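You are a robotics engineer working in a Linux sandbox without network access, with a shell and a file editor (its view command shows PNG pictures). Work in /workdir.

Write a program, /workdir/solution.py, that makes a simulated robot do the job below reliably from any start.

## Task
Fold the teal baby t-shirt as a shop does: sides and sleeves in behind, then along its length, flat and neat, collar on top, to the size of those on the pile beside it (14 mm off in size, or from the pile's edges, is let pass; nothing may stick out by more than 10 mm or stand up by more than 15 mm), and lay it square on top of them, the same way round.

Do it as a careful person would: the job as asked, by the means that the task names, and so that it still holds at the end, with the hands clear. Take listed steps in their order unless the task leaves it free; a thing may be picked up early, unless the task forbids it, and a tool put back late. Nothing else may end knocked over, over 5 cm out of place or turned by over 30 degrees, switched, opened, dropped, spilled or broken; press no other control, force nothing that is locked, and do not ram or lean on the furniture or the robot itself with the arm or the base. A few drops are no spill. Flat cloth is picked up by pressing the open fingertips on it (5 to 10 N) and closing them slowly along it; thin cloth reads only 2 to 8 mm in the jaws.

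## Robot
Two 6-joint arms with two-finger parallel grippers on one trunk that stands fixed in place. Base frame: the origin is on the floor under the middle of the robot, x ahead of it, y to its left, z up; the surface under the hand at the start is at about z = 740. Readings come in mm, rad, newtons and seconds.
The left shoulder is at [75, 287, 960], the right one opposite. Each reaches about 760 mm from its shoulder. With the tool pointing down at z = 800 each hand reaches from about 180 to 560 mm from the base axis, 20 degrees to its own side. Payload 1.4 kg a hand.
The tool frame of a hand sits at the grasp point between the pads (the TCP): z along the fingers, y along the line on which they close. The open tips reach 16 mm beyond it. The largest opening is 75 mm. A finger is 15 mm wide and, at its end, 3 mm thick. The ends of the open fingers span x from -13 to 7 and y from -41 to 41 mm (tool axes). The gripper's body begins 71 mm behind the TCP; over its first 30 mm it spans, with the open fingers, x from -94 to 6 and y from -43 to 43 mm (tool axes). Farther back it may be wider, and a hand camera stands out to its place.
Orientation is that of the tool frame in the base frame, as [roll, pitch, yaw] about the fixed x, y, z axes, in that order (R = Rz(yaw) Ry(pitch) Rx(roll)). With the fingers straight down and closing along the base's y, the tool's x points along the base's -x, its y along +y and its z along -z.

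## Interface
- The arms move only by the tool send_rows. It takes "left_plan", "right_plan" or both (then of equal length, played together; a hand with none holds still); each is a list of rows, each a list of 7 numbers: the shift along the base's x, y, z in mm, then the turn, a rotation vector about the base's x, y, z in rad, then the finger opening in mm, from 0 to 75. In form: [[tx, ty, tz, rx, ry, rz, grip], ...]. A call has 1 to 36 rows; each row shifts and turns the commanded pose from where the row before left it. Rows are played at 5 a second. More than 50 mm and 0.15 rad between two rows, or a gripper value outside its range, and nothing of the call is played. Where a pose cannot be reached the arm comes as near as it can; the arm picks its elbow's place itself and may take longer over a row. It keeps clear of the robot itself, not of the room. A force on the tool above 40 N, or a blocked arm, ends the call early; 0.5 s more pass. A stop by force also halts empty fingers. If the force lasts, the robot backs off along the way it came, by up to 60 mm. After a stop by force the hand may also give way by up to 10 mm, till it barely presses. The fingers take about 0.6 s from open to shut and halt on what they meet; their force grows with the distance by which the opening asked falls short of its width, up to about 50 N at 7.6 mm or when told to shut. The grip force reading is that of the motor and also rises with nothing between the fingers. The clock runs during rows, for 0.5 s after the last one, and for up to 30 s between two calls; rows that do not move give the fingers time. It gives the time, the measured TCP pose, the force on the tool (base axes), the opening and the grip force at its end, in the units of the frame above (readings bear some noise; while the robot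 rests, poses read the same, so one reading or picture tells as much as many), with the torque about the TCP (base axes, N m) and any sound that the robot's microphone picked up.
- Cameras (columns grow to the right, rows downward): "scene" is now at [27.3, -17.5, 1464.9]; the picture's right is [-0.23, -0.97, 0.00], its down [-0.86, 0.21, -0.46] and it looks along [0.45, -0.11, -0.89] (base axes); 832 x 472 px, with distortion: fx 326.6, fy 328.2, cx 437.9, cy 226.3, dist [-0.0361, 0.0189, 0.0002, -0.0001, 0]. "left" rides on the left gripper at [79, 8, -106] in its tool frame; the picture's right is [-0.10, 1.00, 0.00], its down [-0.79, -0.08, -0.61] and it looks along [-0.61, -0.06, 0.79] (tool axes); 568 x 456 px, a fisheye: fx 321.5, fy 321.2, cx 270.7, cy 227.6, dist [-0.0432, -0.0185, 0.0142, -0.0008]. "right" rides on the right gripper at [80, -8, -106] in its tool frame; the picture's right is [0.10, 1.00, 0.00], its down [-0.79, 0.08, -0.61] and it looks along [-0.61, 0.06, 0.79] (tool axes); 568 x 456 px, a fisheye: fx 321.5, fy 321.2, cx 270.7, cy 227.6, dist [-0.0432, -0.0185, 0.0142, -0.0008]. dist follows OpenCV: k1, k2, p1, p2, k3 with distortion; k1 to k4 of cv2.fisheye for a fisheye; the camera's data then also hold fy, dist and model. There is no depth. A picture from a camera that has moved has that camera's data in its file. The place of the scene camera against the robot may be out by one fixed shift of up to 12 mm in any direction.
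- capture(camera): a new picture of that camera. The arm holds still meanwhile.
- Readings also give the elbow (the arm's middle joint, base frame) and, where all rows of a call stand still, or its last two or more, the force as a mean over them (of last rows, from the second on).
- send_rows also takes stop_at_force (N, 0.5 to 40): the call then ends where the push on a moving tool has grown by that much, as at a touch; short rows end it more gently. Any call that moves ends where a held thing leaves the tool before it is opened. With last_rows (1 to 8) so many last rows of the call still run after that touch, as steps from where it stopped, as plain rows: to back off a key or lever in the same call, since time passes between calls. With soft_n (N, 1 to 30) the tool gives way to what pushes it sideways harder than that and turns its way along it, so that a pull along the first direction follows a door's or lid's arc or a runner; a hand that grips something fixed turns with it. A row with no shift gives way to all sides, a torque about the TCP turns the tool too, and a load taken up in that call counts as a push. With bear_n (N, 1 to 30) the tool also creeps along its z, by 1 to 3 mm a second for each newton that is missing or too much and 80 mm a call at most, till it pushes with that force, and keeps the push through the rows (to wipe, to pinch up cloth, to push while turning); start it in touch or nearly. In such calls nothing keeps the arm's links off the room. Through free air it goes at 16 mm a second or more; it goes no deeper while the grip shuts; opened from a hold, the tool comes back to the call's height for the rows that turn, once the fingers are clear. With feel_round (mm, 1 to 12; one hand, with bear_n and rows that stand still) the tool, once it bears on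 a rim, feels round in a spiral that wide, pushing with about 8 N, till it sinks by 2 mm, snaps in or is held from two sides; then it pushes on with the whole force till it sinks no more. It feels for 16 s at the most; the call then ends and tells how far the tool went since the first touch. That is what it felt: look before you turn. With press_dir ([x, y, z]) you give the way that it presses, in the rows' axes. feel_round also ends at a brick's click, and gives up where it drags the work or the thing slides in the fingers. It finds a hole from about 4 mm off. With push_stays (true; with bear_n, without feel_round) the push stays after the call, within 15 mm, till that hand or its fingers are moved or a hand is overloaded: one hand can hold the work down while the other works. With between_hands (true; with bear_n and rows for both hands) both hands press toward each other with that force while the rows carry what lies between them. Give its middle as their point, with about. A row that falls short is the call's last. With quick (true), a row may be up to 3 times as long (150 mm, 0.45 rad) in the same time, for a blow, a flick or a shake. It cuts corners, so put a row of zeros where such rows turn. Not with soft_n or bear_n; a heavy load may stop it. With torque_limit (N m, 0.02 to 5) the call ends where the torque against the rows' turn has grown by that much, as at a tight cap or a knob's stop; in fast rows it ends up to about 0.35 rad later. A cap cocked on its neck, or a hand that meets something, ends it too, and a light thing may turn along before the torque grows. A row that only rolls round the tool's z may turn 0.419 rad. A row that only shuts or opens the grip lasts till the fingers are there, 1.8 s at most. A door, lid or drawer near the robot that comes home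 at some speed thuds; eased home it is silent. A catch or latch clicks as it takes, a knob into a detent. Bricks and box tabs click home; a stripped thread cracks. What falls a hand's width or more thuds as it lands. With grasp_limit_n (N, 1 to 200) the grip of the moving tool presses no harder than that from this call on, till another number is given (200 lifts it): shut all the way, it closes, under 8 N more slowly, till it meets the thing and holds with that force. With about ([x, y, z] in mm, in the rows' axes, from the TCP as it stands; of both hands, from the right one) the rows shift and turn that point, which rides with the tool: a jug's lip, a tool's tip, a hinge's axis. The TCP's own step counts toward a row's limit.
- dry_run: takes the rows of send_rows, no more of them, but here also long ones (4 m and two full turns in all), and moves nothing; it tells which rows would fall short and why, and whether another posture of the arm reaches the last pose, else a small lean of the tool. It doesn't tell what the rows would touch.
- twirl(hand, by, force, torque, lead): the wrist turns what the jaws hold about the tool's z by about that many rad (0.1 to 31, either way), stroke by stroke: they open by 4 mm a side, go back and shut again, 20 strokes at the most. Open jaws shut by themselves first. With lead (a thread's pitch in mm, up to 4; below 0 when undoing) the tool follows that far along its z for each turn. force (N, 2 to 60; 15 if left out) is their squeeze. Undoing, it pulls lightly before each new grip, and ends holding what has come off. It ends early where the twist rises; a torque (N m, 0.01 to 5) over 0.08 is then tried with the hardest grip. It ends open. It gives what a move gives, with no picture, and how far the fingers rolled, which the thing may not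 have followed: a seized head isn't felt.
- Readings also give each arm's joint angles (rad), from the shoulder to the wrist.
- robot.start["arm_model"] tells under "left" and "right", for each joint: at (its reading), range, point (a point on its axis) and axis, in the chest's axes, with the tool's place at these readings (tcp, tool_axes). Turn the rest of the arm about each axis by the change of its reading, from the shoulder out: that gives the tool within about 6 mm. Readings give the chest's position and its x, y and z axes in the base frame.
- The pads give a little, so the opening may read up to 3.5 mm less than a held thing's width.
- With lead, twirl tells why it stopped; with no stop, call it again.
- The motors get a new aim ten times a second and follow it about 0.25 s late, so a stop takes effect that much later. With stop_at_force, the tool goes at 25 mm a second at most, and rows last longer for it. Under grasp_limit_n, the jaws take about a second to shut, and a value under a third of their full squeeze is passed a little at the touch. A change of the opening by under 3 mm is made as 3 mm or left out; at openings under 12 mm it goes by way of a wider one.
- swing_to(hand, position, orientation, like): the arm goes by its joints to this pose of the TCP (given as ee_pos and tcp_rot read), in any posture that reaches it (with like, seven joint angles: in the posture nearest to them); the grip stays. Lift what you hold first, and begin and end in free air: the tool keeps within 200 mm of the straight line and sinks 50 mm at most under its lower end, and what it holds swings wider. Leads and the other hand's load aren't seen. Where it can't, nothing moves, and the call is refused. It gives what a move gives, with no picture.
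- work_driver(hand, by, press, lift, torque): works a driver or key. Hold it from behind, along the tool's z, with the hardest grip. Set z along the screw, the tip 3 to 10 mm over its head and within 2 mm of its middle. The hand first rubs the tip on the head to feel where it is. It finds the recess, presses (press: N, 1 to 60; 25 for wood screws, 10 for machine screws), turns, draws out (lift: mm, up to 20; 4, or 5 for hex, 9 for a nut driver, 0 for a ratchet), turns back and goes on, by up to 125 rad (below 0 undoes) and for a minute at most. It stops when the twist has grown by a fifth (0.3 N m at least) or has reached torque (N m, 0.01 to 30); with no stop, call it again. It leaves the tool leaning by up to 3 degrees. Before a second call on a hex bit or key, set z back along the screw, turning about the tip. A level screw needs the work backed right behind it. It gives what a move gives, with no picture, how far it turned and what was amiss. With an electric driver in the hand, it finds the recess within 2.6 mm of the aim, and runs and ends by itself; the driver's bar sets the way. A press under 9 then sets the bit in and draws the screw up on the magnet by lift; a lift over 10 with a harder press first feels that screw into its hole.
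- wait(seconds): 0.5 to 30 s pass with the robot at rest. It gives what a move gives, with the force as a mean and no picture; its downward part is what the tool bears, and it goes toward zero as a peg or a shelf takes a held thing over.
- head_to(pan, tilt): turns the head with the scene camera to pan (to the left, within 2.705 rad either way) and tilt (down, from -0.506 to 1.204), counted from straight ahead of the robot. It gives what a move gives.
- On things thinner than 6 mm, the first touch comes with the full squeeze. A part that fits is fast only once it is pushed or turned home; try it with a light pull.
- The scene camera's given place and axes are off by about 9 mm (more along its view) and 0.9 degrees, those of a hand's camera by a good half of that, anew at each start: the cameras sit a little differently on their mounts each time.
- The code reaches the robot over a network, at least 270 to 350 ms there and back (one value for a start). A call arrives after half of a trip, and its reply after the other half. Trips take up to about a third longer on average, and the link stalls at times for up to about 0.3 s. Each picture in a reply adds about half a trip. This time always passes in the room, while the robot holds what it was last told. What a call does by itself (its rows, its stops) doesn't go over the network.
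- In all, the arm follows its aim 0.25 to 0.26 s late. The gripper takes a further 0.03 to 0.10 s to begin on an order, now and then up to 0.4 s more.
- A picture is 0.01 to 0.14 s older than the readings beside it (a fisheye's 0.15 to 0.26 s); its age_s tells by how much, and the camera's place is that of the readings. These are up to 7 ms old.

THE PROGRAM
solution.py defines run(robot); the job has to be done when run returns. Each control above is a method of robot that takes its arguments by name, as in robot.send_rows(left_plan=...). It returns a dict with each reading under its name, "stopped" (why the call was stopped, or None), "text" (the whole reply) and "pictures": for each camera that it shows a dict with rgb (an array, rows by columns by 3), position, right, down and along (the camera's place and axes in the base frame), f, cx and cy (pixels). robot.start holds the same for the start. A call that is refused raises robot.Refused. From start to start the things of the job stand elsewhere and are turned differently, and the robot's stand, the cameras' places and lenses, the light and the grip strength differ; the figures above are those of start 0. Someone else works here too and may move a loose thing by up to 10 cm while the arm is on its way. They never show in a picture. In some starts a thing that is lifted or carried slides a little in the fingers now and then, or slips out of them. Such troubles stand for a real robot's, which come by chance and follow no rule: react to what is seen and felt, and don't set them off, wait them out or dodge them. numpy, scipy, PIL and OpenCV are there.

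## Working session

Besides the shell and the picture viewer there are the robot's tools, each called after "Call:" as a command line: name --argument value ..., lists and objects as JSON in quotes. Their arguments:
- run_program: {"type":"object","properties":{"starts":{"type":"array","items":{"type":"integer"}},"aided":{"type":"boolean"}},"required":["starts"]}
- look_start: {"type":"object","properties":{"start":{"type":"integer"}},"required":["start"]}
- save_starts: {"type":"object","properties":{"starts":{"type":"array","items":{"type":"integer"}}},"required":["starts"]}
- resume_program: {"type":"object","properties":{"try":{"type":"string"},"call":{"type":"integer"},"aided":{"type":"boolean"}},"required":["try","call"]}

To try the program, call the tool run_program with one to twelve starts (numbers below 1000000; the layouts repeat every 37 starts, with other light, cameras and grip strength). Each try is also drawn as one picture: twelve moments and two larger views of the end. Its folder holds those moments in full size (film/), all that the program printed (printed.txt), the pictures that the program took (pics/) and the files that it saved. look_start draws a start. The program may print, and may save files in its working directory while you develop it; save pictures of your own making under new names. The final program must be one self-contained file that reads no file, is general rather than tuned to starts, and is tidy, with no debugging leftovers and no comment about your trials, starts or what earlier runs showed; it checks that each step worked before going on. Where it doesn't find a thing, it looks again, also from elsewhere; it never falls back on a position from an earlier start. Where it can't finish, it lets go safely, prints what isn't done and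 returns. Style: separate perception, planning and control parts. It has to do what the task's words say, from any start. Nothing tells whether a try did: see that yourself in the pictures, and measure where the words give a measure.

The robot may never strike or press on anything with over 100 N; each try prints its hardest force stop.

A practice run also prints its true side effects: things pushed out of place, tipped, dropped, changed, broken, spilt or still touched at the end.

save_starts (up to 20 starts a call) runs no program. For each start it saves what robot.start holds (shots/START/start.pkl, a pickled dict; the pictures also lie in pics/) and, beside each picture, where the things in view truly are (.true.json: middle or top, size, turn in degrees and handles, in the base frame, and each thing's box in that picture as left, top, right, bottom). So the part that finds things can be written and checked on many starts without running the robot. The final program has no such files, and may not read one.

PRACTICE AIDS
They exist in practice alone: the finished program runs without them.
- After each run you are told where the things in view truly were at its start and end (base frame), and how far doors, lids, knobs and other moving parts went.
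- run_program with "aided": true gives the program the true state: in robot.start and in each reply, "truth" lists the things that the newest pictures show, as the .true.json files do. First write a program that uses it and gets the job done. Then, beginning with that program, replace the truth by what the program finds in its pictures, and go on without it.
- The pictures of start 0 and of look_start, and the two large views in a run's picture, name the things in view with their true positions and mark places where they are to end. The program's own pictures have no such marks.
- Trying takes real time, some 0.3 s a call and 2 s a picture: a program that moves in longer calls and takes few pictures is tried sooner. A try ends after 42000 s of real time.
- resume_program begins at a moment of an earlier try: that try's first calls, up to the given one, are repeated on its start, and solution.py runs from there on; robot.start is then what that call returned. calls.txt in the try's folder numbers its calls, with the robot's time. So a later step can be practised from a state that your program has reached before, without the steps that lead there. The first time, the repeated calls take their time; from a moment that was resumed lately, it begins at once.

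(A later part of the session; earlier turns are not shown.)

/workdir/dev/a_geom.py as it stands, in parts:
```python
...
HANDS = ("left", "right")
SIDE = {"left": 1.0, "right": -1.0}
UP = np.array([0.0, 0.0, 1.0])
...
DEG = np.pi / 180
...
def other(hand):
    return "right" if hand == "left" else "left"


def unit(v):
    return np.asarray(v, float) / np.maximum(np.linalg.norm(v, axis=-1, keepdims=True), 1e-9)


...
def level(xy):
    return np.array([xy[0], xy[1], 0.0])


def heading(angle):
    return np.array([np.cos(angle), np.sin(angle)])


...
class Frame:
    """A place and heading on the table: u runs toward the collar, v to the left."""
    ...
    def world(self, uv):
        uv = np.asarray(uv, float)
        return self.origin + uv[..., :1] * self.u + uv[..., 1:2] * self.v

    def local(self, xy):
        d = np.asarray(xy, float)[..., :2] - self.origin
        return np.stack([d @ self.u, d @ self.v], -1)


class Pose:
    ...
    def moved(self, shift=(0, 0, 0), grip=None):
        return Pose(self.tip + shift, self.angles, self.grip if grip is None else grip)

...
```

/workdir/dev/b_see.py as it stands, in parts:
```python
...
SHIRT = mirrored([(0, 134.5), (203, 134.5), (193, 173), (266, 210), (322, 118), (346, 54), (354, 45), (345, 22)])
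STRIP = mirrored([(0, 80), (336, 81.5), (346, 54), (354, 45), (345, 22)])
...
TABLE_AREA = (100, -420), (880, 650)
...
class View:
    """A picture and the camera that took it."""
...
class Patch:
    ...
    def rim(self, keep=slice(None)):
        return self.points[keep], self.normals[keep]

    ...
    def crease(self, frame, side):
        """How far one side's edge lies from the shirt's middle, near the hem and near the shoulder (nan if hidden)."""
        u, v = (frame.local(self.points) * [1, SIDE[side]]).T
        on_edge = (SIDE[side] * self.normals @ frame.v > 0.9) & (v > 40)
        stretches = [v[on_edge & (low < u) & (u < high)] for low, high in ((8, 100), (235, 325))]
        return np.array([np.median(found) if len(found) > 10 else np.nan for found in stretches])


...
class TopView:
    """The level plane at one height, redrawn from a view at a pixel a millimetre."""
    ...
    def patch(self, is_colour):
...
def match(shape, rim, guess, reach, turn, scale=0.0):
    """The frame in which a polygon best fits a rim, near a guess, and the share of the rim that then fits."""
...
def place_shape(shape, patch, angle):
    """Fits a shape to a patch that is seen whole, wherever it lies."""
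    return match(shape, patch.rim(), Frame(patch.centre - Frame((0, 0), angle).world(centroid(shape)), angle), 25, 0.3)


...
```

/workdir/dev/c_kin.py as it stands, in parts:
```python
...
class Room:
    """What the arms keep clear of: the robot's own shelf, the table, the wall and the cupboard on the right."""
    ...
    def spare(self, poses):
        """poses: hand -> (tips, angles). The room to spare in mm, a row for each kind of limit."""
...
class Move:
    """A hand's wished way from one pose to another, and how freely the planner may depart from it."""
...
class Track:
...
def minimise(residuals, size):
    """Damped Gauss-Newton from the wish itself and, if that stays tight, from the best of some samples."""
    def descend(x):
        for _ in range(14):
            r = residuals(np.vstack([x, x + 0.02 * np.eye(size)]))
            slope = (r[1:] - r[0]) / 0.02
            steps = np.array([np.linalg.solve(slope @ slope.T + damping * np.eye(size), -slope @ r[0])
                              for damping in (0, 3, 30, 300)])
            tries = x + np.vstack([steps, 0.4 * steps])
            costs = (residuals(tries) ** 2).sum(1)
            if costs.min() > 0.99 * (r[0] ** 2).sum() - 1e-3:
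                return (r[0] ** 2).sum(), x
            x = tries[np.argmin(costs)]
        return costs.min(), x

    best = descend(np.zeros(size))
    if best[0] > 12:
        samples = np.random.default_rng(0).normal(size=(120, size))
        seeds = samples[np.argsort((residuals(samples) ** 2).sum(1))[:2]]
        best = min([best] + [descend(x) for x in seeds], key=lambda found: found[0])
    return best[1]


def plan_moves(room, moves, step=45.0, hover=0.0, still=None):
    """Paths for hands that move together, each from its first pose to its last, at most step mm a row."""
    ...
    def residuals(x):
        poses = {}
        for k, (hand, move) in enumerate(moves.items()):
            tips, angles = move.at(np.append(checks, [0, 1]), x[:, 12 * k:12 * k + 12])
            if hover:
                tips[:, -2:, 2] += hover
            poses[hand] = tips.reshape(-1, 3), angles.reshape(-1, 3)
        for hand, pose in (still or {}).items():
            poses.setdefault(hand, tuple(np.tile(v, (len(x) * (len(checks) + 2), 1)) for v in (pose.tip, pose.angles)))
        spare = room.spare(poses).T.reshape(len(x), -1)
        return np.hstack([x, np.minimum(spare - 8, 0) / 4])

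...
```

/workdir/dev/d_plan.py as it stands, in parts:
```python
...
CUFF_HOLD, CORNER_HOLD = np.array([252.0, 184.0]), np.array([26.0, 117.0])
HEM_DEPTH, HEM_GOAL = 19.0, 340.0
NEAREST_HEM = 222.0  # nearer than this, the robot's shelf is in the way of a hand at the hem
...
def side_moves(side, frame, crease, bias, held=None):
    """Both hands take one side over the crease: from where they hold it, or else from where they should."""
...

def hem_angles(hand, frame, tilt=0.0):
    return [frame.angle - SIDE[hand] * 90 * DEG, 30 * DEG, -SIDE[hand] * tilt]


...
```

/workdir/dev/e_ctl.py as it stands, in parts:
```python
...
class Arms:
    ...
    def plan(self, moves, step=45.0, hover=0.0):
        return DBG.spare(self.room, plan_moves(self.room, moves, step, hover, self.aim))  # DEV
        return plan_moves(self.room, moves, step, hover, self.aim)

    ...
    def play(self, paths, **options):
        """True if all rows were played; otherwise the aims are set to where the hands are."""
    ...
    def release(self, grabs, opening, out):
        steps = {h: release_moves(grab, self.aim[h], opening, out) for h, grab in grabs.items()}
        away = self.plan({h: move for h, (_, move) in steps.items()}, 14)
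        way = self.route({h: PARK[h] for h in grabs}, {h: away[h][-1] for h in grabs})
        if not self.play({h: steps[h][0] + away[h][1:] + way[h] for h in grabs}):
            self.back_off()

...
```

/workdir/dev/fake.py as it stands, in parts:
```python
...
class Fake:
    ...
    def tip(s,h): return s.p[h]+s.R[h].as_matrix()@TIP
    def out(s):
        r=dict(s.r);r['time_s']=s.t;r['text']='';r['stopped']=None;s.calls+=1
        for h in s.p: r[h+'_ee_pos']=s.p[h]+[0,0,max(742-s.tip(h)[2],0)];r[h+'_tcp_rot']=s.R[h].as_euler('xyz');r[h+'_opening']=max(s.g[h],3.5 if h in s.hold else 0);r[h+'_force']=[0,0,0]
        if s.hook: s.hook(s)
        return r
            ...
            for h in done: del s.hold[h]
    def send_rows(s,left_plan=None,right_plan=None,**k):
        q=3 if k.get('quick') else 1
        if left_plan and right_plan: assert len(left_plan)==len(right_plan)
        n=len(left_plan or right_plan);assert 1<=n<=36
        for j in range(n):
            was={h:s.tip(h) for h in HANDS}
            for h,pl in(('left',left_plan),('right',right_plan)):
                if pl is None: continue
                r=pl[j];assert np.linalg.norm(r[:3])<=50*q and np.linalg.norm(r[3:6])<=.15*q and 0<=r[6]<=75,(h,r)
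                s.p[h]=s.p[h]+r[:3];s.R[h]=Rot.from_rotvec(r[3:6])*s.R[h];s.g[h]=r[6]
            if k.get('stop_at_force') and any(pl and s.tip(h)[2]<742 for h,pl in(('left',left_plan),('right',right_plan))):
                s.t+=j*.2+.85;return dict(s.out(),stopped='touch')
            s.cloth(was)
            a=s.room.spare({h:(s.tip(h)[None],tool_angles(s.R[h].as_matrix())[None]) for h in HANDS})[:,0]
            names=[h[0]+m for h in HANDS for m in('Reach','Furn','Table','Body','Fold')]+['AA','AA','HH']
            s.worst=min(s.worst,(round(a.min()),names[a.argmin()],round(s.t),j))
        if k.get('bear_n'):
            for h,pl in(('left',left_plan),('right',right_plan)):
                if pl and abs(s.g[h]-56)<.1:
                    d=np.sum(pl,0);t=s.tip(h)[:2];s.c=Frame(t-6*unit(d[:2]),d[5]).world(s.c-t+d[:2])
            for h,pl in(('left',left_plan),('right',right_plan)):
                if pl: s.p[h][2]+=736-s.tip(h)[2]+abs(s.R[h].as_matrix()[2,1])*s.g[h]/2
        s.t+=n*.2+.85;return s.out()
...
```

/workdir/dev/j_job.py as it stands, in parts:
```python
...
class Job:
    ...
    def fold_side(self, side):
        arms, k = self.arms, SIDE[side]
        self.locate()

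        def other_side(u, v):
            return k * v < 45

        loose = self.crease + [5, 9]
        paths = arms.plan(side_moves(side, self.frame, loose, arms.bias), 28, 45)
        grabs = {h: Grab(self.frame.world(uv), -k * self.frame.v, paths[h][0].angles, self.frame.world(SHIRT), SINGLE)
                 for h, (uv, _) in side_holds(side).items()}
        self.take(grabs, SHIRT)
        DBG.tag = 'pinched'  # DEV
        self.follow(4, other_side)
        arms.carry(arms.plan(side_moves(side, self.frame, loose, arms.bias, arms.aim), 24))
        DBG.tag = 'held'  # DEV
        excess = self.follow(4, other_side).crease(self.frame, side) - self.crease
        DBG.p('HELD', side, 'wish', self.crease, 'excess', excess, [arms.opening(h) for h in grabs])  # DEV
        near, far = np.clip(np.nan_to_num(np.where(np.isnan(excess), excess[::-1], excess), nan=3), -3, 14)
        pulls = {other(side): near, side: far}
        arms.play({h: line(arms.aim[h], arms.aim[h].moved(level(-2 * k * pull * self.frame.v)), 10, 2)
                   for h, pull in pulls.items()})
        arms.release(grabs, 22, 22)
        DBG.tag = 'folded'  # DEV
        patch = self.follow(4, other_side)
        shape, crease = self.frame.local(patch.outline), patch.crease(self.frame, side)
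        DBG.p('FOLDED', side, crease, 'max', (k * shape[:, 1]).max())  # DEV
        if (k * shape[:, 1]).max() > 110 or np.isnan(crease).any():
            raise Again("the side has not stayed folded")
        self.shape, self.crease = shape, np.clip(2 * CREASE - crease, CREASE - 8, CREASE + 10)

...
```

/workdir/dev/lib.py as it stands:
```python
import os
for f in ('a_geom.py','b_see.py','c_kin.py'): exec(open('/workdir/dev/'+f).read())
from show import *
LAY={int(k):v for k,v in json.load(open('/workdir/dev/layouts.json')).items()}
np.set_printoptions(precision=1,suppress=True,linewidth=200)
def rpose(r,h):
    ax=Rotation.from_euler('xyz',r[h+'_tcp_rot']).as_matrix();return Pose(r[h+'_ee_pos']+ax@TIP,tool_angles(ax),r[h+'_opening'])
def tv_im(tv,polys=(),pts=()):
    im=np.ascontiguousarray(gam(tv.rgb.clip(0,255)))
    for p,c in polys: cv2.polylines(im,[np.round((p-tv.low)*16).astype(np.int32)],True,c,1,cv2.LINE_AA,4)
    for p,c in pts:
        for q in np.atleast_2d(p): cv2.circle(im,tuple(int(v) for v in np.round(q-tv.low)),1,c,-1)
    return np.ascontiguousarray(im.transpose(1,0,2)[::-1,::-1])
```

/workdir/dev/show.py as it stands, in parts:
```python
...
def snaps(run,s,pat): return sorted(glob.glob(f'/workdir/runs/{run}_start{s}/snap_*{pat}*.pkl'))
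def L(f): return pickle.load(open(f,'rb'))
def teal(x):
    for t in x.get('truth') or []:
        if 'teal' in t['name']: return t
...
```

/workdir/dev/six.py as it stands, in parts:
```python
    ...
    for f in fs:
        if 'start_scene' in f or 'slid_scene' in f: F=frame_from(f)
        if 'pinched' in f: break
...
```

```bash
        arms.press_along(hand, start, Pose(at_height(ahead, 6) + arms.bias[hand], [goal.angle, 0, 0], 56), 4)
        for _ in range(2):
            DBG.tag = 'shoved'  # DEV
            self.follow(12, lambda u, v: u < 200, goal, 40)
            DBG.p('SHOVED', goal.local(self.frame.origin), (self.frame.angle - goal.angle) / DEG)  # DEV
            if is_there(1):
                break
            arms.press_on(hand, goal.origin - self.frame.origin, goal.angle - self.frame.angle, 4)
        arms.park([hand], 45)
        return False

    def lay_on_pile(self):
        arms, hand = self.arms, "left"
        for attempt in range(3):
            DBG.tag = 'pile'  # DEV
            self.pile = self.eyes.pile()
            patch = self.find_packet()
            DBG.p('PILE', self.pile.origin, self.pile.angle / DEG, 'packet at', self.pile.local(self.frame.origin), (self.frame.angle - self.pile.angle) / DEG)  # DEV
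            if attempt == 2 or self.bring_alongside():
                break
        packet, pile, width = self.frame, self.pile, self.size[1]
        bias = arms.bias[hand].copy()
        path = arms.plan({hand: roll_track(packet, width, pile, bias)}, 32, 30)[hand]
        DBG.p('ROLL', [np.round((path[k].angles - [pile.angle, 0, 0]) / DEG) for k in (0, len(path) // 2, -1)])  # DEV
        grab = Grab(packet.world([0, 30 - width / 2]), packet.v, path[0].angles, patch.outline, PACKET)
        self.take({hand: grab}, self.shape)
        path = [arms.aim[hand]] + [p.moved(arms.bias[hand] - bias) for p in path[1:]]
        arms.carry({hand: path})
        self.straighten(hand, path[-4:])
        arms.release({hand: grab}, 36, 26)

    def straighten(self, hand, descent):
        """Looks at the packet while it is still held, and if need be raises its edge and lays it down anew."""
        for _ in range(2):
            DBG.tag = 'laid'  # DEV
            frame, _ = self.eyes.shirt(PILE_TOP + 12).box(self.pile.angle)
            u, v = self.pile.local(frame.origin)
            swing = (frame.angle - self.pile.angle) * PILE_SIZE[1] / 2
            shift = np.clip([(u + swing) / 2 - (u - swing), -v], (-20, 0), (20, 30))
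            DBG.p('LAID', u, v, (frame.angle - self.pile.angle) / DEG, 'shift', shift)  # DEV
            if shift.max() < 5 and shift.min() > -5:
                return
            lifted, descent = descent[::-1], [p.moved(level(self.pile.world(shift) - self.pile.origin)) for p in descent]
            if not self.arms.play({hand: lifted[1:] + descent + descent[-1:]}):
                return

    def finish(self):
        arms, hand = self.arms, "left"
        self.frame = self.pile
        self.find_packet(PILE_TOP)
        DBG.p('RESULT', self.pile.local(self.frame.origin), (self.frame.angle - self.pile.angle) / DEG, self.size)  # DEV
        if np.linalg.norm(self.frame.origin - self.pile.origin) > 50:
            raise Trouble("the shirt does not lie on the pile")
        for uv in ((-55, -35), (-55, 35), (35, 35), (35, -35)):
            pose = Pose(at_height(self.frame.world(uv), PILE_TOP + 10) + arms.bias[hand], [self.frame.angle, 0, 0], 50)
            arms.press_along(hand, pose, pose, 6)
            arms.move({hand: [arms.aim[hand].moved(z * UP) for z in (25, 50)]})
            DBG.look(self, 'pat')  # DEV
        arms.park([hand])
        self.find_packet(PILE_TOP)
        seen = self.pile.local(self.frame.world(self.shape))
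        off = max(abs(np.append(seen.max(0), -seen.min(0)) - np.tile(PILE_SIZE / 2, 2)).max(), abs(self.size - PILE_SIZE).max())
        DBG.p('FINAL', self.pile.local(self.frame.origin), (self.frame.angle - self.pile.angle) / DEG, self.size, 'off', off)  # DEV
        DBG.end(self)  # DEV
        if off > 14:
            raise Trouble(f"it lies on the pile, but is {off:.0f} mm off the pile's size or edges")


def run(robot):
    DBG.begin(robot)  # DEV
    job = Job(robot)
    steps = job.steps()
    for done, (_, step) in enumerate(steps):
        try:
            job.attempt(step)
        except (Trouble, robot.Refused) as reason:
            DBG.p('GIVE UP', reason)  # DEV
            job.arms.back_off()
            print(f"Not done: {', '.join(name for name, _ in steps[done:])} ({reason}).")
            return
        except Exception:  # DEV
            import traceback; DBG.p(traceback.format_exc()); print('crashed'); return  # DEV
    print("The shirt is folded and lies on the pile.")
E
cat > z_dbg.py <<'E'


class Dbg:
    def __init__(s):
        s.f = open('log.txt', 'w'); s.t0 = time.time(); s.n = 0; s.arms = None; s.tag = ''; s.calls = 0
    def p(s, *a):
        print(*[np.round(x, 1) if isinstance(x, (np.ndarray, float)) else x for x in a], file=s.f, flush=True)
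    def begin(s, robot):
        if 'VARY' in globals(): VARY(robot)
    def call(s, arms, paths, options):
        r = arms.reading
        out = '  t%.1f w%.0f n%d %s' % (r['time_s'], time.time() - s.t0, max(map(len, paths.values())), ','.join(options)[:4])
        for h in paths:
            m = arms.pose(h); a = arms.aim[h]
            out += ' |%s tip %s err %s r%s F %s op %.1f' % (h[0], m.tip.round(0), (m.tip - a.tip).round(1), (turn_between(a.axes, m.axes) / DEG).round(0), np.round(r[h + '_force']), arms.opening(h))
        stop = r['stopped'] or ''
        print(out.replace('. ', ' ').replace('.]', ']').replace('  ', ' '), 'touch' if 'as much as was asked' in stop else stop and 'STOP ' + stop, file=s.f, flush=True)
        extra = [l for l in r['text'].split('\n') if 'reach' in l]
        if extra: s.p('   REACH', str(extra)[:300])
    def spare(s, room, paths):
        a = room.spare({h: (np.array([q.tip for q in p]), np.array([q.angles for q in p])) for h, p in paths.items()})
        i, j = np.unravel_index(a.argmin(), a.shape)
        names = [h[0] + n for h in paths for n in ('Reach', 'Furn', 'Table', 'Body', 'Fold')] + ['AA', 'AA', 'HH']
        if a.min() < 1: s.p('   SPARE', round(a.min()), names[i], '%d/%d' % (j, a.shape[1]), s.tag)
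        return paths
    def snap(s, robot, cam):
        import pickle
        r = robot.capture(camera=cam); s.n += 1
        with open('snap_%02d_%s_%s.pkl' % (s.n, s.tag, cam), 'wb') as f:
            pickle.dump(dict(pic=r['pictures'][cam], truth=r.get('truth'), reading={k: v for k, v in (s.arms.reading if s.arms else {}).items() if k not in ('pictures', 'text', 'truth')}), f)
        t = {x['name'].split()[x['name'].startswith('folded')]: x for x in r.get('truth') or []}
        if cam == 'scene' and 'teal' in t and 'yellow' in t:
            s.p('   TRUE', s.tag, str([t['teal'].get(k) for k in ('centre', 'top_z', 'neck')]).replace('.0', ''), 'pile', str(t['yellow']['centre'][:2] + [t['yellow']['yaw'] + 90]).replace('.0', ''))
        return r
    def look(s, job, tag, cam='scene'):
        s.tag = tag; s.snap(job.arms.robot, cam)
    def pinched(s, job, grabs, attempt):
        for h, g in grabs.items():
            s.p('PINCH', h, attempt, job.arms.opening(h), 'yaw', round(g.yaw / DEG), 'lean', round(g.lean / DEG), 'open', g.opening)
            if job.arms.opening(h) < g.cloth.holds or g.cloth is PACKET: s.look(job, 'shut', h)
    def end(s, job):
        arms, P = job.arms, job.pile
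        if not job.arms.robot.start.get('truth'): return
        p = Pose(at_height(P.origin - 60 * P.v - 390 * heading(66 * DEG), 90), [66 * DEG, 32 * DEG, 0], 75)
        p.tip[0] = max(p.tip[0], 260)
        path = arms.plan({'right': Move(arms.aim['right'], p, free_goal=(.2, .2, .2), roam=45)})
        if arms.room.spare({'right': (np.array([q.tip for q in path['right']]), np.array([q.angles for q in path['right']]))}).min() > 0:
            arms.play({'right': path['right'][1:]}); s.look(job, 'side', 'right')


DBG = Dbg()
E
python3 - <<'E'
s=open('/workdir/dev/fake.py').read()
s=s.replace("s.z=52","s.z=52").replace("n=closing_line([s.hold[done[0]]['yaw']]);e=s.c-a;e-=2*(e@n)[:,None]*n\n                    s.c=Frame(b,tool_angles(s.R[done[0]].as_matrix())[0]-s.hold[done[0]]['yaw']).world(e);s.z=52","pass")
s=s.replace("        done=[h for h in s.hold if s.g[h]>8]","""        if s.folds==3 and 'left' in s.hold:
            k=s.hold['left'];n=heading(s.l['pang']+np.pi/2)
            if k['high'] and 'e' not in k: e=s.c-k['at'];k['e']=e-2*(e@n)[:,None]*n;s.z=52
            if 'e' in k and s.g['left']<1: s.c=s.tip('left')[:2]+k['e']
        done=[h for h in s.hold if s.g[h]>8]""")
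s=s.replace("if pl and min(abs(s.g[h]-24),abs(s.g[h]-56))<.1: s.c+=np.sum(pl,0)[:2]","""if pl and abs(s.g[h]-56)<.1:
                    d=np.sum(pl,0);t=s.tip(h)[:2];s.c=Frame(t-6*unit(d[:2]),d[5]).world(s.c-t+d[:2])""")
open('/workdir/dev/fake.py','w').write(s)
E
./mk.sh a_geom.py b_see.py c_kin.py d_plan.py e_ctl.py z_dbg.py j_job.py; python3 fake.py 12; grep -v "^ t\|TRUE" /tmp/fk/12/log.txt | cut -c1-150
```

```text
built
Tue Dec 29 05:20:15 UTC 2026
Not done: patting the shirt flat and square (it lies on the pile, but is 29 mm off the pile's size or edges).
12 t 176 cpu 13 worst (-6, 'lReach', 29, 2) box [-88. -55.] [102. 109.]
   align left [-4.  -1.4] turn -0.1 share 100 scale 101 z 1.0
shift [-4.  -1.4  4.3] room [ 675.  -200.4]
locate [-4.7 -1. ] 4.3 100
   align left [0.8 0.7] turn -0.1 share 100 scale 101 z 1.0
   align right [ 2.  -2.2] turn -0.0 share 100 scale 96 z 1.0
   align left [1.1 0.8] turn 0.0 share 100 scale 101 z 0.5
   align right [ 2.  -1.8] turn 0.0 share 100 scale 96 z 0.5
PINCH left 0 3.5 yaw 20 lean 10 open 27.0
PINCH right 0 3.5 yaw 35 lean 12 open 33.0
follow pinched [-0.   0.3] 0.1 100
follow held [0. 0.] -0.0 100
HELD left wish [77. 80.] excess [ 57.1 125.2] [3.5, 3.5]
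   SPARE -6 lReach 0/6 held
follow folded [0. 0.] -0.0 100
FOLDED left [71.  78.5] max 80.8
locate [-0. -0.] 4.4 100
   align right [-0.9  1.5] turn -0.1 share 100 scale 104 z 0.5
   align left [1.3 3.9] turn -0.2 share 100 scale 96 z 0.5
   align right [-0.9  1.5] turn -0.1 share 100 scale 104 z 0.5
   align left [1.3 3.9] turn -0.2 share 100 scale 96 z 0.5
PINCH right 0 3.5 yaw -25 lean 41 open 25.0
PINCH left 0 3.5 yaw -25 lean 24 open 33.0
follow pinched [ 0.  -0.6] 0.0 100
follow held [-0.  0.] -0.0 100
HELD right wish [83.  81.5] excess [ 50.5 123.6] [3.5, 3.5]
   SPARE 1 rReach 0/6 held
follow folded [-0.  0.] -0.0 100
FOLDED right [76.4 81.1] max 82.9
locate [-0.  -0.1] 4.4 100
   align left [4.2 2.9] turn -0.0 share 100 scale 97 z 0.5
   align right [ 3.4 -0.5] turn -0.1 share 100 scale 99 z 0.5
   align left [4. 1.] turn 0.0 share 100 scale 98 z -1.0
   align right [3.5 1.4] turn 0.1 share 100 scale 99 z -1.0
PINCH left 0 3.5 yaw -86 lean 30 open 34.0
PINCH right 0 3.5 yaw 94 lean 30 open 33.0
follow drawn [-100.9   -1.2] -0.0 100
PACKET [434.6  41.4] 3.9 [186.7 162.3]
PACKET [434.6  41.4] 3.9 [186.7 162.3]
PILE [346.8 367.3] 21.9 packet at [ -39.9 -335.1] -17.9
follow shoved [ -8.  152.5] 18.0 100
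SHOVED [-0.6  0.1] 0.1
PACKET [416.3 193.3] 21.7 [188.  163.8]
PILE [346.8 367.3] 21.9 packet at [  -0.4 -187.3] -0.2
ROLL [array([-0.,  2.,  0.]), array([ -0.,   3., -38.]), array([ -0.,   3., -66.])]
   align left [-0.7  0.4] turn -0.1 share 100 scale 100 z -1.0
   align left [0.5 0.8] turn -0.1 share 100 scale 100 z -2.0
PINCH left 0 3.5 yaw 22 lean 2 open 40.0
PINCH left 1 3.5 yaw 22 lean 2 open 44.0
PINCH left 2 3.5 yaw 22 lean 2 open 48.0
LAID 5.7 27.8 -0.2 shift [-3.2  0. ]
PACKET [341.8 395.1] 21.7 [189.4 165.3]
RESULT [ 5.7 27.8] -0.2 [189.4 165.3]
PACKET [341.8 395.1] 21.7 [189.4 165.3]
FINAL [ 5.7 27.8] -0.2 [189.4 165.3] off 28.7
GIVE UP it lies on the pile, but is 29 mm off the pile's size or edges
```

```bash
cd /workdir/dev; sed -i 's/HEM_DEPTH, HEM_GOAL = 19.0/HEM_DEPTH, HEM_GOAL = 21.0/' d_plan.py; ./mk.sh a_geom.py b_see.py c_kin.py d_plan.py e_ctl.py z_dbg.py j_job.py
cat > t3.py <<'E'
from lib import *
import re
for s in (12,23,11,30,24,2,3):
    try:
        log=open(f'/workdir/runs/012_start{s}/log.txt').read();sh=np.array(re.search(r'shift \[(.*?)\]',log).group(1).split(),float)
        def P(f,h=4):
            v=View(L(f)['pic']);v.place+=sh;return TopView(v,*TABLE_AREA,h).patch(is_teal)
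        f0=(snaps('012',s,'slid_scene') or snaps('012',s,'start_scene'))[0];p=P(f0);fit=place_shape(SHIRT,p,0);F=fit.frame;shape=F.local(p.outline);o=f'{s} {fit.share:.2f}'
        for i,side in enumerate(HANDS):
            k=SIDE[side]
            for tag in ('pinched','_held','folded'):
                p=P(snaps('012',s,tag+'_scene')[i]);u,v=F.local(p.points).T;fit=match(shape,p.rim(k*v<45),F,25,.14);d=F.local(fit.frame.world([175,0]))-[175,0];F=fit.frame
                o+=f' | {tag[:3]} {d.round()} {fit.share:.2f}'+(f' {p.crease(F,side).round()}' if tag!='pinched' else '')
            shape=F.local(p.outline);o+='\n      '
        F=match(STRIP,p.rim(),F,20,.1).frame;shape=F.local(p.outline)
        back=float(re.search(r'\ndrawn (\S+)',log).group(1));G=Frame(F.world([-back-55,0]),F.angle)
        f=snaps('012',s,'drawn_scene')[0];p=P(f);fit=match(shape,p.rim(G.local(p.points)[:,0]>200),G,50,.14)
        n0=F.local(teal(L(snaps('012',s,'folded_scene')[1]))['neck']);n1=fit.frame.local(teal(L(f))['neck'])
        print(o,'drawn',G.local(fit.frame.world([340,0]))-[340,0],'%.1f %.2f'%((fit.frame.angle-F.angle)/DEG,fit.share),'neck err',n1-n0)
    except Exception as e: print(s,'x',repr(e))
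E
python3 t3.py | sed 's/\. / /g; s/\.\]/]/g'
(python3 fake.py $(seq 0 2 36) > /tmp/fa.txt 2>&1 &  python3 fake.py $(seq 1 2 35) > /tmp/fb.txt 2>&1; wait); cat /tmp/fa.txt /tmp/fb.txt | grep -v "patting" | awk '{print $1,$3,$5,$7,$8,$9}' | tr '\n' ';'; grep -h SPARE /tmp/fk/*/log.txt | awk '{print $3,$5,$4}' | sort | uniq -c | sort -rn | head -20
```

```text
built
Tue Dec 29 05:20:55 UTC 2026
12 0.94 | pin [-4  7] 1.00 | _he [0 1] 1.00 [70 73] | fol [-0 -1] 1.00 [72 75]
       | pin [ -5 -14] 1.00 | _he [0 0] 1.00 [74 74] | fol [-0 -0] 1.00 [77 75]
       drawn [-11.3  19.7] 3.6 1.00 neck err [1.8 0.7]
23 0.90 | pin [-2 18] 0.86 | _he [-0 -0] 1.00 [60 61] | fol [-1 -1] 1.00 [63 61]
       | pin [ -5 -15] 0.99 | _he [2 5] 1.00 [69 nan] | fol [-1 -5] 1.00 [72 75]
       drawn [-13.8  16.2] 2.9 1.00 neck err [0.4 0.7]
11 0.81 | pin [-6  7] 1.00 | _he [1 2] 1.00 [72 67] | fol [ 0 -1] 1.00 [75 68]
       | pin [ -7 -14] 1.00 | _he [0 0] 1.00 [69 82] | fol [-0  0] 1.00 [70 84]
       drawn [0.9 0.6] 2.2 1.00 neck err [0.7 0.4]
30 x IndexError('list index out of range')
24 x IndexError('list index out of range')
2 x IndexError('list index out of range')
3 x IndexError('list index out of range')
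0 181 14 (-24, 'AA', 57,;2 191 13 (-12, 'lReach', 29,;4 188 10 (-9, 'lReach', 29,;6 181 11 (-10, 'rReach', 57,;8 179 11 (-9, 'rReach', 57,;10 178 12 (-12, 'rReach', 56,;12 176 11 (-6, 'lReach', 29,;14 182 10 (-9, 'AA', 30,;16 180 11 (-17, 'AA', 55,;18 179 12 (-7, 'rReach', 56,;20 177 11 (-8, 'AA', 29,;22 193 12 (-9, 'lReach', 29,;24 178 11 (-8, 'rReach', 54,;26 177 10 (-10, 'rReach', 55,;28 188 12 (-12, 'HH', 43,;30 183 10 (-13, 'AA', 33,;32 188 10 (-13, 'AA', 30,;34 180 9 (-14, 'AA', 30,;36 177 11 (-9, 'rReach', 55,;1 190 13 (-15, 'HH', 41,;3 178 11 (-8, 'lReach', 29,;5 183 11 (-30, 'AA', 57,;7 178 13 (-11, 'rReach', 55,;9 189 10 (-9, 'AA', 55,;11 193 15 (-24, 'AA', 56,;13 178 13 (-8, 'rReach', 55,;15 183 9 (-7, 'lReach', 30,;17 178 10 (-9, 'rReach', 54,;19 178 12 (-10, 'lReach', 31,;21 180 11 (-11, 'AA', 58,;23 179 12 (-11, 'AA', 31,;25 178 11 (-5, 'rReach', 55,;27 191 11 (-11, 'lReach', 29,;29 180 11 (-6, 'lReach', 29,;31 190 12 (-8, 'lReach', 29,;33 183 11 (-10, 'lReach', 30,;35 194 11 (-8, 'lReach', 29,;     13 lReach held 0/6
     11 lReach held 0/7
     10 rReach held 0/7
      6 rReach held 0/6
      6 AA held 0/6
      5 rReach held 0/8
      4 rFurn locate 0/12
      2 rFurn locate 16/17
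      2 lReach packet 12/13
      2 lReach locate 17/18
      2 lReach laid 0/6
      2 lReach held 0/9
      2 lReach held 0/8
      2 lBody pinched 0/14
      2 HH pinched 0/16
      2 HH locate 15/17
      2 HH held 1/15
      2 AA pinched 0/14
      2 AA locate 16/18
      2 AA locate 13/14
```

```bash
cd /workdir/dev; python3 - <<'E'
s=open('j_job.py').read()
a=s.index("        near, far = np.clip(");b=s.index("        arms.release(grabs, 22, 22)")
s=s[:a]+'''        arms.play(arms.plan(tightening_moves(side, self.frame, excess, arms.aim), 10))
'''+s[b:]
s=s.replace("loose = self.crease + [5, 9]","loose = self.crease + [5, 8]")
open('j_job.py','w').write(s)
s=open('d_plan.py').read()
s=s.replace('''def hem_angles(''','''def tightening_moves(side, frame, excess, held):
    """The held side is drawn on by twice what its crease lies too far out. The crease relaxes a little when let go."""
    excess = np.nan_to_num(np.where(np.isnan(excess), excess[::-1], excess)) + 2
    return {hand: Move(held[hand], held[hand].moved(level(-2 * SIDE[side] * pull * frame.v)), free_goal=(0.1, 0.2, 0.15))
            for hand, pull in zip((other(side), side), np.clip(excess, -3, 12))}


def hem_angles(''')
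open('d_plan.py','w').write(s)
s=open('fake.py').read()
a=s.index("        if s.folds==3 and 'left'");b=s.index("    def send_rows")
s=s[:a]+'''        if s.folds==3 and 'left' in s.hold:
            k=s.hold['left'];n=heading(s.l['pang']+np.pi/2)
            if k['high'] and 'e' not in k: e=s.c-k['at']+n*22;k['e']=e-2*(e@n)[:,None]*n;s.z=52
            if 'e' in k and s.g['left']<1: s.c=s.tip('left')[:2]+k['e']
        elif len(s.hold)==2 and max(s.g.values())<1 and all(k['high'] and s.tip(h)[2]<772 for h,k in s.hold.items()):
            k=s.hold['left'];c=k.setdefault('c0',s.c)
            a=np.mean([k['at'] for k in s.hold.values()],0);b=np.mean([s.tip(h)[:2] for h in HANDS],0)
            n=unit(b-a);d=(c-(a+b)/2)@n+3.5;s.c=c-2*np.minimum(d,0)[:,None]*n+(d<0)[:,None]*7*n*np.minimum(-d/15,1)[:,None]
        done=[h for h in s.hold if s.g[h]>8]
        if done:
            s.folds+=s.hold[done[0]]['high']
            for h in done: del s.hold[h]
'''+s[b:]
s=s.replace("max(s.g[h],3.5 if h in s.hold else 0)","max(s.g[h],5 if h in s.hold else 0)")
open('fake.py','w').write(s)
E
cat > all.sh <<'E'
#!/bin/bash
cd /workdir/dev
(python3 fake.py $(seq 0 2 36) > /tmp/fa.txt 2>&1 &  python3 fake.py $(seq 1 2 35) > /tmp/fb.txt 2>&1; wait)
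cat /tmp/fa.txt /tmp/fb.txt | grep -v "^The shirt is" | awk '/worst/{ if (substr($7,2)+0<1) printf "%s %s%s%s; ",$1,$7,$8,$9; next} {print}'; echo
for i in $(seq 0 36); do grep -h SPARE /tmp/fk/$i/log.txt | awk -v i=$i '$2<-1{printf "%s:%s %s %s %s; ",i,$2,$3,$4,$5}'; done; echo
E
chmod +x all.sh; ./mk.sh a_geom.py b_see.py c_kin.py d_plan.py e_ctl.py z_dbg.py j_job.py; ./all.sh
```

```text
built
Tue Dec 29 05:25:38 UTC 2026
0 (-1,'lReach',121,; 2 (-2,'AA',36,; 4 (-4,'HH',56,; 6 (-4,'rFurn',2,; 8 (-7,'AA',16,; 10 (-7,'AA',16,; 14 (-1,'lReach',107,; 16 (-8,'lReach',121,; 18 (-4,'lBody',109,; 22 (-3,'lBody',123,; 28 (-14,'HH',44,; 32 (0,'HH',43,; 34 (0,'lReach',108,; 36 (0,'lBody',36,; 1 (-14,'HH',41,; 3 (0,'HH',37,; 7 (0,'HH',36,; 9 (-3,'rFurn',41,; 11 (-12,'rFurn',36,; 15 (-1,'lReach',108,; 17 (-3,'lBody',36,; 19 (-3,'rFurn',2,; 23 (-4,'lReach',121,; 27 (-3,'AA',37,; 31 (-8,'AA',42,; 
1:-11 HH 17/18 locate; 1:-3 HH 0/15 pinched; 2:-2 AA 16/18 locate; 4:-4 HH 1/14 held; 8:-5 AA 12/13 locate; 10:-5 AA 13/14 locate; 11:-14 rFurn 16/17 locate; 11:-6 rFurn 0/14 pinched; 16:-8 lReach 0/6 laid; 23:-4 lReach 0/6 laid; 27:-3 AA 16/18 locate; 28:-3 rFurn 0/15 locate; 28:-9 HH 15/16 locate; 28:-5 HH 0/15 pinched; 31:-7 AA 17/18 locate; 
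```

```bash
cd /workdir/dev; python3 - <<'E'
s=open('c_kin.py').read()
s=s.replace("np.hstack([x, np.minimum(spare - 8, 0) / 4])","np.hstack([x, np.minimum(spare - 8, 0) / 4 + np.minimum(spare - 2, 0) / 2])")
s=s.replace('''    if best[0] > 12:
        samples = np.random.default_rng(0).normal(size=(120, size))
        seeds = samples[np.argsort((residuals(samples) ** 2).sum(1))[:2]]
        best = min([best] + [descend(x) for x in seeds], key=lambda found: found[0])
''','''    chance = np.random.default_rng(0)
    for enough in (12, 20, 30, 45):
        if best[0] > enough:
            samples = 0.5 * best[1] + chance.normal(size=(100, size))
            seeds = samples[np.argsort((residuals(samples) ** 2).sum(1))[:2]]
            best = min([best] + [descend(x) for x in seeds], key=lambda found: found[0])
''').replace("for _ in range(14):","for _ in range(18):")
open('c_kin.py','w').write(s)
E
./mk.sh a_geom.py b_see.py c_kin.py d_plan.py e_ctl.py z_dbg.py j_job.py; ./all.sh; cat /tmp/fa.txt | awk '/worst/{printf "%s ",$5}'
```

```text
built
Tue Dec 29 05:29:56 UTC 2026
2 (-2,'AA',36,; 4 (-2,'HH',56,; 6 (-4,'rFurn',2,; 8 (-7,'AA',16,; 10 (-4,'lBody',38,; 14 (-1,'lReach',107,; 18 (-5,'lBody',109,; 22 (-3,'lBody',123,; 26 (-1,'lBody',36,; 28 (-1,'HH',18,; 32 (-2,'HH',42,; 34 (0,'lReach',106,; 1 (-14,'HH',56,; 3 (-3,'HH',36,; 9 (-4,'rFurn',36,; 11 (-11,'rFurn',36,; 15 (-1,'lReach',107,; 19 (-3,'rFurn',2,; 21 (0,'lBody',37,; 23 (0,'HH',39,; 25 (0,'HH',37,; 27 (-5,'AA',37,; 31 (-10,'HH',57,; 
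1:-9 AA 15/16 locate; 1:-2 AA 0/19 pinched; 1:-14 HH 1/22 held; 2:-2 AA 16/18 locate; 3:-3 HH 15/17 locate; 4:-2 HH 1/14 held; 8:-5 AA 12/13 locate; 9:-7 rFurn 16/17 locate; 11:-13 rFurn 16/17 locate; 11:-4 rFurn 0/14 pinched; 27:-5 AA 16/18 locate; 31:-7 AA 17/18 locate; 31:-10 HH 1/15 held; 
9 10 9 10 13 12 12 9 16 14 12 12 11 13 13 11 14 12 11 
```

```bash
cd /workdir/dev; cat > t3.py <<'E'
from lib import *
exec(open('d_plan.py').read())
bias={h:UP.copy() for h in HANDS}
names=[h[0]+n for h in HANDS for n in ('Reach','Furn','Table','Body','Fold')]+['AA','AA','HH']
def show(room,paths):
    a=room.spare({h:(np.array([q.tip for q in paths[h]]),np.array([q.angles for q in paths[h]])) for h in HANDS})
    return ' '.join('%s%d@%d'%(names[i],a[i].min(),a[i].argmin()) for i in range(len(a)) if a[i].min()<3)+' '+str([(paths[h][n].angles/DEG).round().astype(int).tolist() for h in HANDS for n in (0,-1)])
for k in map(int,sys.argv[1:]):
    v=LAY[k];room=Room(v['pivot'][0]+337,v['pivot'][1]+75)
    for side,dv,cr in (('left',0,(82,88)),('left',12,(76,79)),('right',10,(82,88)),('right',-4,(76,79))):
        F=Frame(np.add(v['hem'],[-5,dv]),v['ang'])
        print(k,side,dv,show(room,plan_moves(room,side_moves(side,F,np.array(cr,float),bias),28,45 if cr[0]>80 else 0)))
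E
python3 t3.py 1 11 31 8 9; for i in 1 11 31; do grep -E "SPARE|PINCH|HELD|shift" /tmp/fk/$i/log.txt | head -12| cut -c1-90; done
```

```text
1 left 0  [[21, -10, 0], [-20, 5, 12], [-2, -7, 0], [-27, -5, 22]]
1 left 12  [[20, -12, 0], [-24, 5, 14], [-7, -7, 0], [-32, -3, 19]]
1 right 10  [[27, -12, 0], [38, -11, -29], [-8, 22, 0], [21, 35, -5]]
1 right -4  [[-34, -5, 0], [7, 2, -5], [-42, 25, 0], [18, 11, 4]]
11 left 0  [[16, -3, 0], [-24, 9, 3], [16, -8, 0], [-34, -3, 18]]
11 left 12  [[17, -4, 0], [-24, 8, 3], [17, -8, 0], [-32, -4, 19]]
11 right 10  [[-38, -6, 0], [15, 1, -11], [-45, 23, 0], [13, 8, -9]]
11 right -4  [[-24, -6, 0], [17, -1, -15], [-52, 30, 0], [16, 7, -14]]
31 left 0  [[28, -7, 0], [-17, 14, -6], [33, -10, 0], [-26, 0, 13]]
31 left 12  [[26, -23, 0], [-21, 29, 14], [14, -8, 0], [-41, -6, 23]]
31 right 10  [[30, -4, 0], [21, -4, -10], [-16, -2, 0], [24, 6, -1]]
31 right -4  [[36, -6, 0], [28, -2, -14], [-14, -6, 0], [24, 6, -7]]
8 left 0  [[22, -8, 0], [-17, 8, 6], [-25, -5, 0], [-6, -1, 15]]
8 left 12  [[23, -9, 0], [-18, 6, 4], [-30, -5, 0], [-26, -2, 16]]
8 right 10  [[-54, -8, 0], [-3, 3, -1], [-29, 24, 0], [11, 11, 22]]
8 right -4  [[-55, -2, 0], [0, 2, 3], [-32, 28, 0], [19, 13, 20]]
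9 left 0  [[25, -5, 0], [-18, 6, 9], [27, -8, 0], [-23, -3, 20]]
9 left 12  [[25, -6, 0], [-17, 6, 9], [27, -8, 0], [-25, -3, 20]]
9 right 10 rFurn2@0 [[-21, -6, 0], [23, 0, -1], [-2, 10, 0], [25, 8, 2]]
9 right -4  [[-22, -6, 0], [34, -7, -25], [17, -4, 0], [30, 10, -6]]
shift [-2.9 -0.9  3.6] room [ 675.1 -199.9]
PINCH left 0 5.0 yaw 20 lean -18 open 26.0
PINCH right 0 5.0 yaw -2 lean -7 open 26.0
HELD left wish [77. 80.] excess [ 8.4 11.9] [5.0, 5.0]
   SPARE -9 AA 15/16 locate
PINCH right 0 5.0 yaw -11 lean 28 open 27.0
PINCH left 0 5.0 yaw 34 lean -7 open 35.0
   SPARE -2 AA 0/19 pinched
HELD right wish [79.  79.7] excess [10.1 11.6] [5.0, 5.0]
   SPARE -14 HH 1/22 held
PINCH left 0 5.0 yaw -89 lean 30 open 34.0
PINCH right 0 5.0 yaw 91 lean 30 open 35.0
shift [-4.3 -0.5  5.7] room [ 625.7 -249.5]
PINCH left 0 5.0 yaw 18 lean -2 open 26.0
PINCH right 0 5.0 yaw 18 lean -8 open 30.0
HELD left wish [77. 80.] excess [ 8.2 12.5] [5.0, 5.0]
   SPARE -13 rFurn 16/17 locate
PINCH right 0 5.0 yaw 32 lean -14 open 37.0
PINCH left 0 5.0 yaw -3 lean -8 open 26.0
   SPARE -4 rFurn 0/14 pinched
HELD right wish [79.3 78.9] excess [11.1 11. ] [5.0, 5.0]
PINCH left 0 5.0 yaw -92 lean 30 open 35.0
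PINCH right 0 5.0 yaw 88 lean 30 open 36.0
PINCH left 0 5.0 yaw -31 lean -2 open 43.0
shift [-3.  -0.9  4.5] room [ 676.  -299.9]
PINCH left 0 5.0 yaw 31 lean -26 open 25.0
PINCH right 0 5.0 yaw 17 lean -9 open 27.0
HELD left wish [77. 80.] excess [ 7.6 12.3] [5.0, 5.0]
   SPARE -7 AA 17/18 locate
PINCH right 0 5.0 yaw -10 lean -3 open 26.0
PINCH left 0 5.0 yaw 38 lean -6 open 34.0
   SPARE 0 AA 0/15 pinched
HELD right wish [79.5 79.1] excess [10.3 11.8] [5.0, 5.0]
   SPARE -10 HH 1/15 held
PINCH left 0 5.0 yaw -84 lean 30 open 35.0
PINCH right 0 5.0 yaw 96 lean 30 open 36.0
```

```bash
cd /workdir/dev; ls; wc -l *.py ../solution.py; cat mk.sh all.sh
```

```text
a_geom.py
all.sh
b_see.py
c_kin.py
cam.py
d_plan.py
e_ctl.py
fake.py
fit3.py
fit4.py
fitcol.py
fitcol2.py
fres.py
j_job.py
kin.py
layouts.json
lg.sh
lib.py
m.png
mk.sh
old2
old_c_kin12.py
old_d_plan12.py
old_exp11.py
old_exp12.py
old_exp8.py
old_exp9.py
show.py
six.py
summ.py
t.py
t2.py
t3.py
x_exp.py
x_pin.py
x_probe.py
x_probe2.py
x_res.py
z_dbg.py
z_lay.py
   110 a_geom.py
   267 b_see.py
   175 c_kin.py
    24 cam.py
   150 d_plan.py
   139 e_ctl.py
   101 fake.py
    54 fit3.py
    35 fit4.py
    45 fitcol.py
    55 fitcol2.py
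     8 fres.py
   293 j_job.py
    30 kin.py
    13 lib.py
   168 old_c_kin12.py
    62 old_d_plan12.py
   359 old_exp11.py
   359 old_exp12.py
   302 old_exp8.py
   348 old_exp9.py
    30 show.py
    46 six.py
    13 summ.py
     6 t.py
     7 t2.py
    12 t3.py
   359 x_exp.py
   394 x_pin.py
    38 x_probe.py
    52 x_probe2.py
    81 x_res.py
    51 z_dbg.py
     3 z_lay.py
  1185 ../solution.py
  5374 total
#!/bin/bash
cd /workdir/dev; cat "$@" > ../solution.py; python3 -m py_compile ../solution.py && echo built; date
#!/bin/bash
cd /workdir/dev
(python3 fake.py $(seq 0 2 36) > /tmp/fa.txt 2>&1 &  python3 fake.py $(seq 1 2 35) > /tmp/fb.txt 2>&1; wait)
cat /tmp/fa.txt /tmp/fb.txt | grep -v "^The shirt is" | awk '/worst/{ if (substr($7,2)+0<1) printf "%s %s%s%s; ",$1,$7,$8,$9; next} {print}'; echo
for i in $(seq 0 36); do grep -h SPARE /tmp/fk/$i/log.txt | awk -v i=$i '$2<-1{printf "%s:%s %s %s %s; ",i,$2,$3,$4,$5}'; done; echo
```

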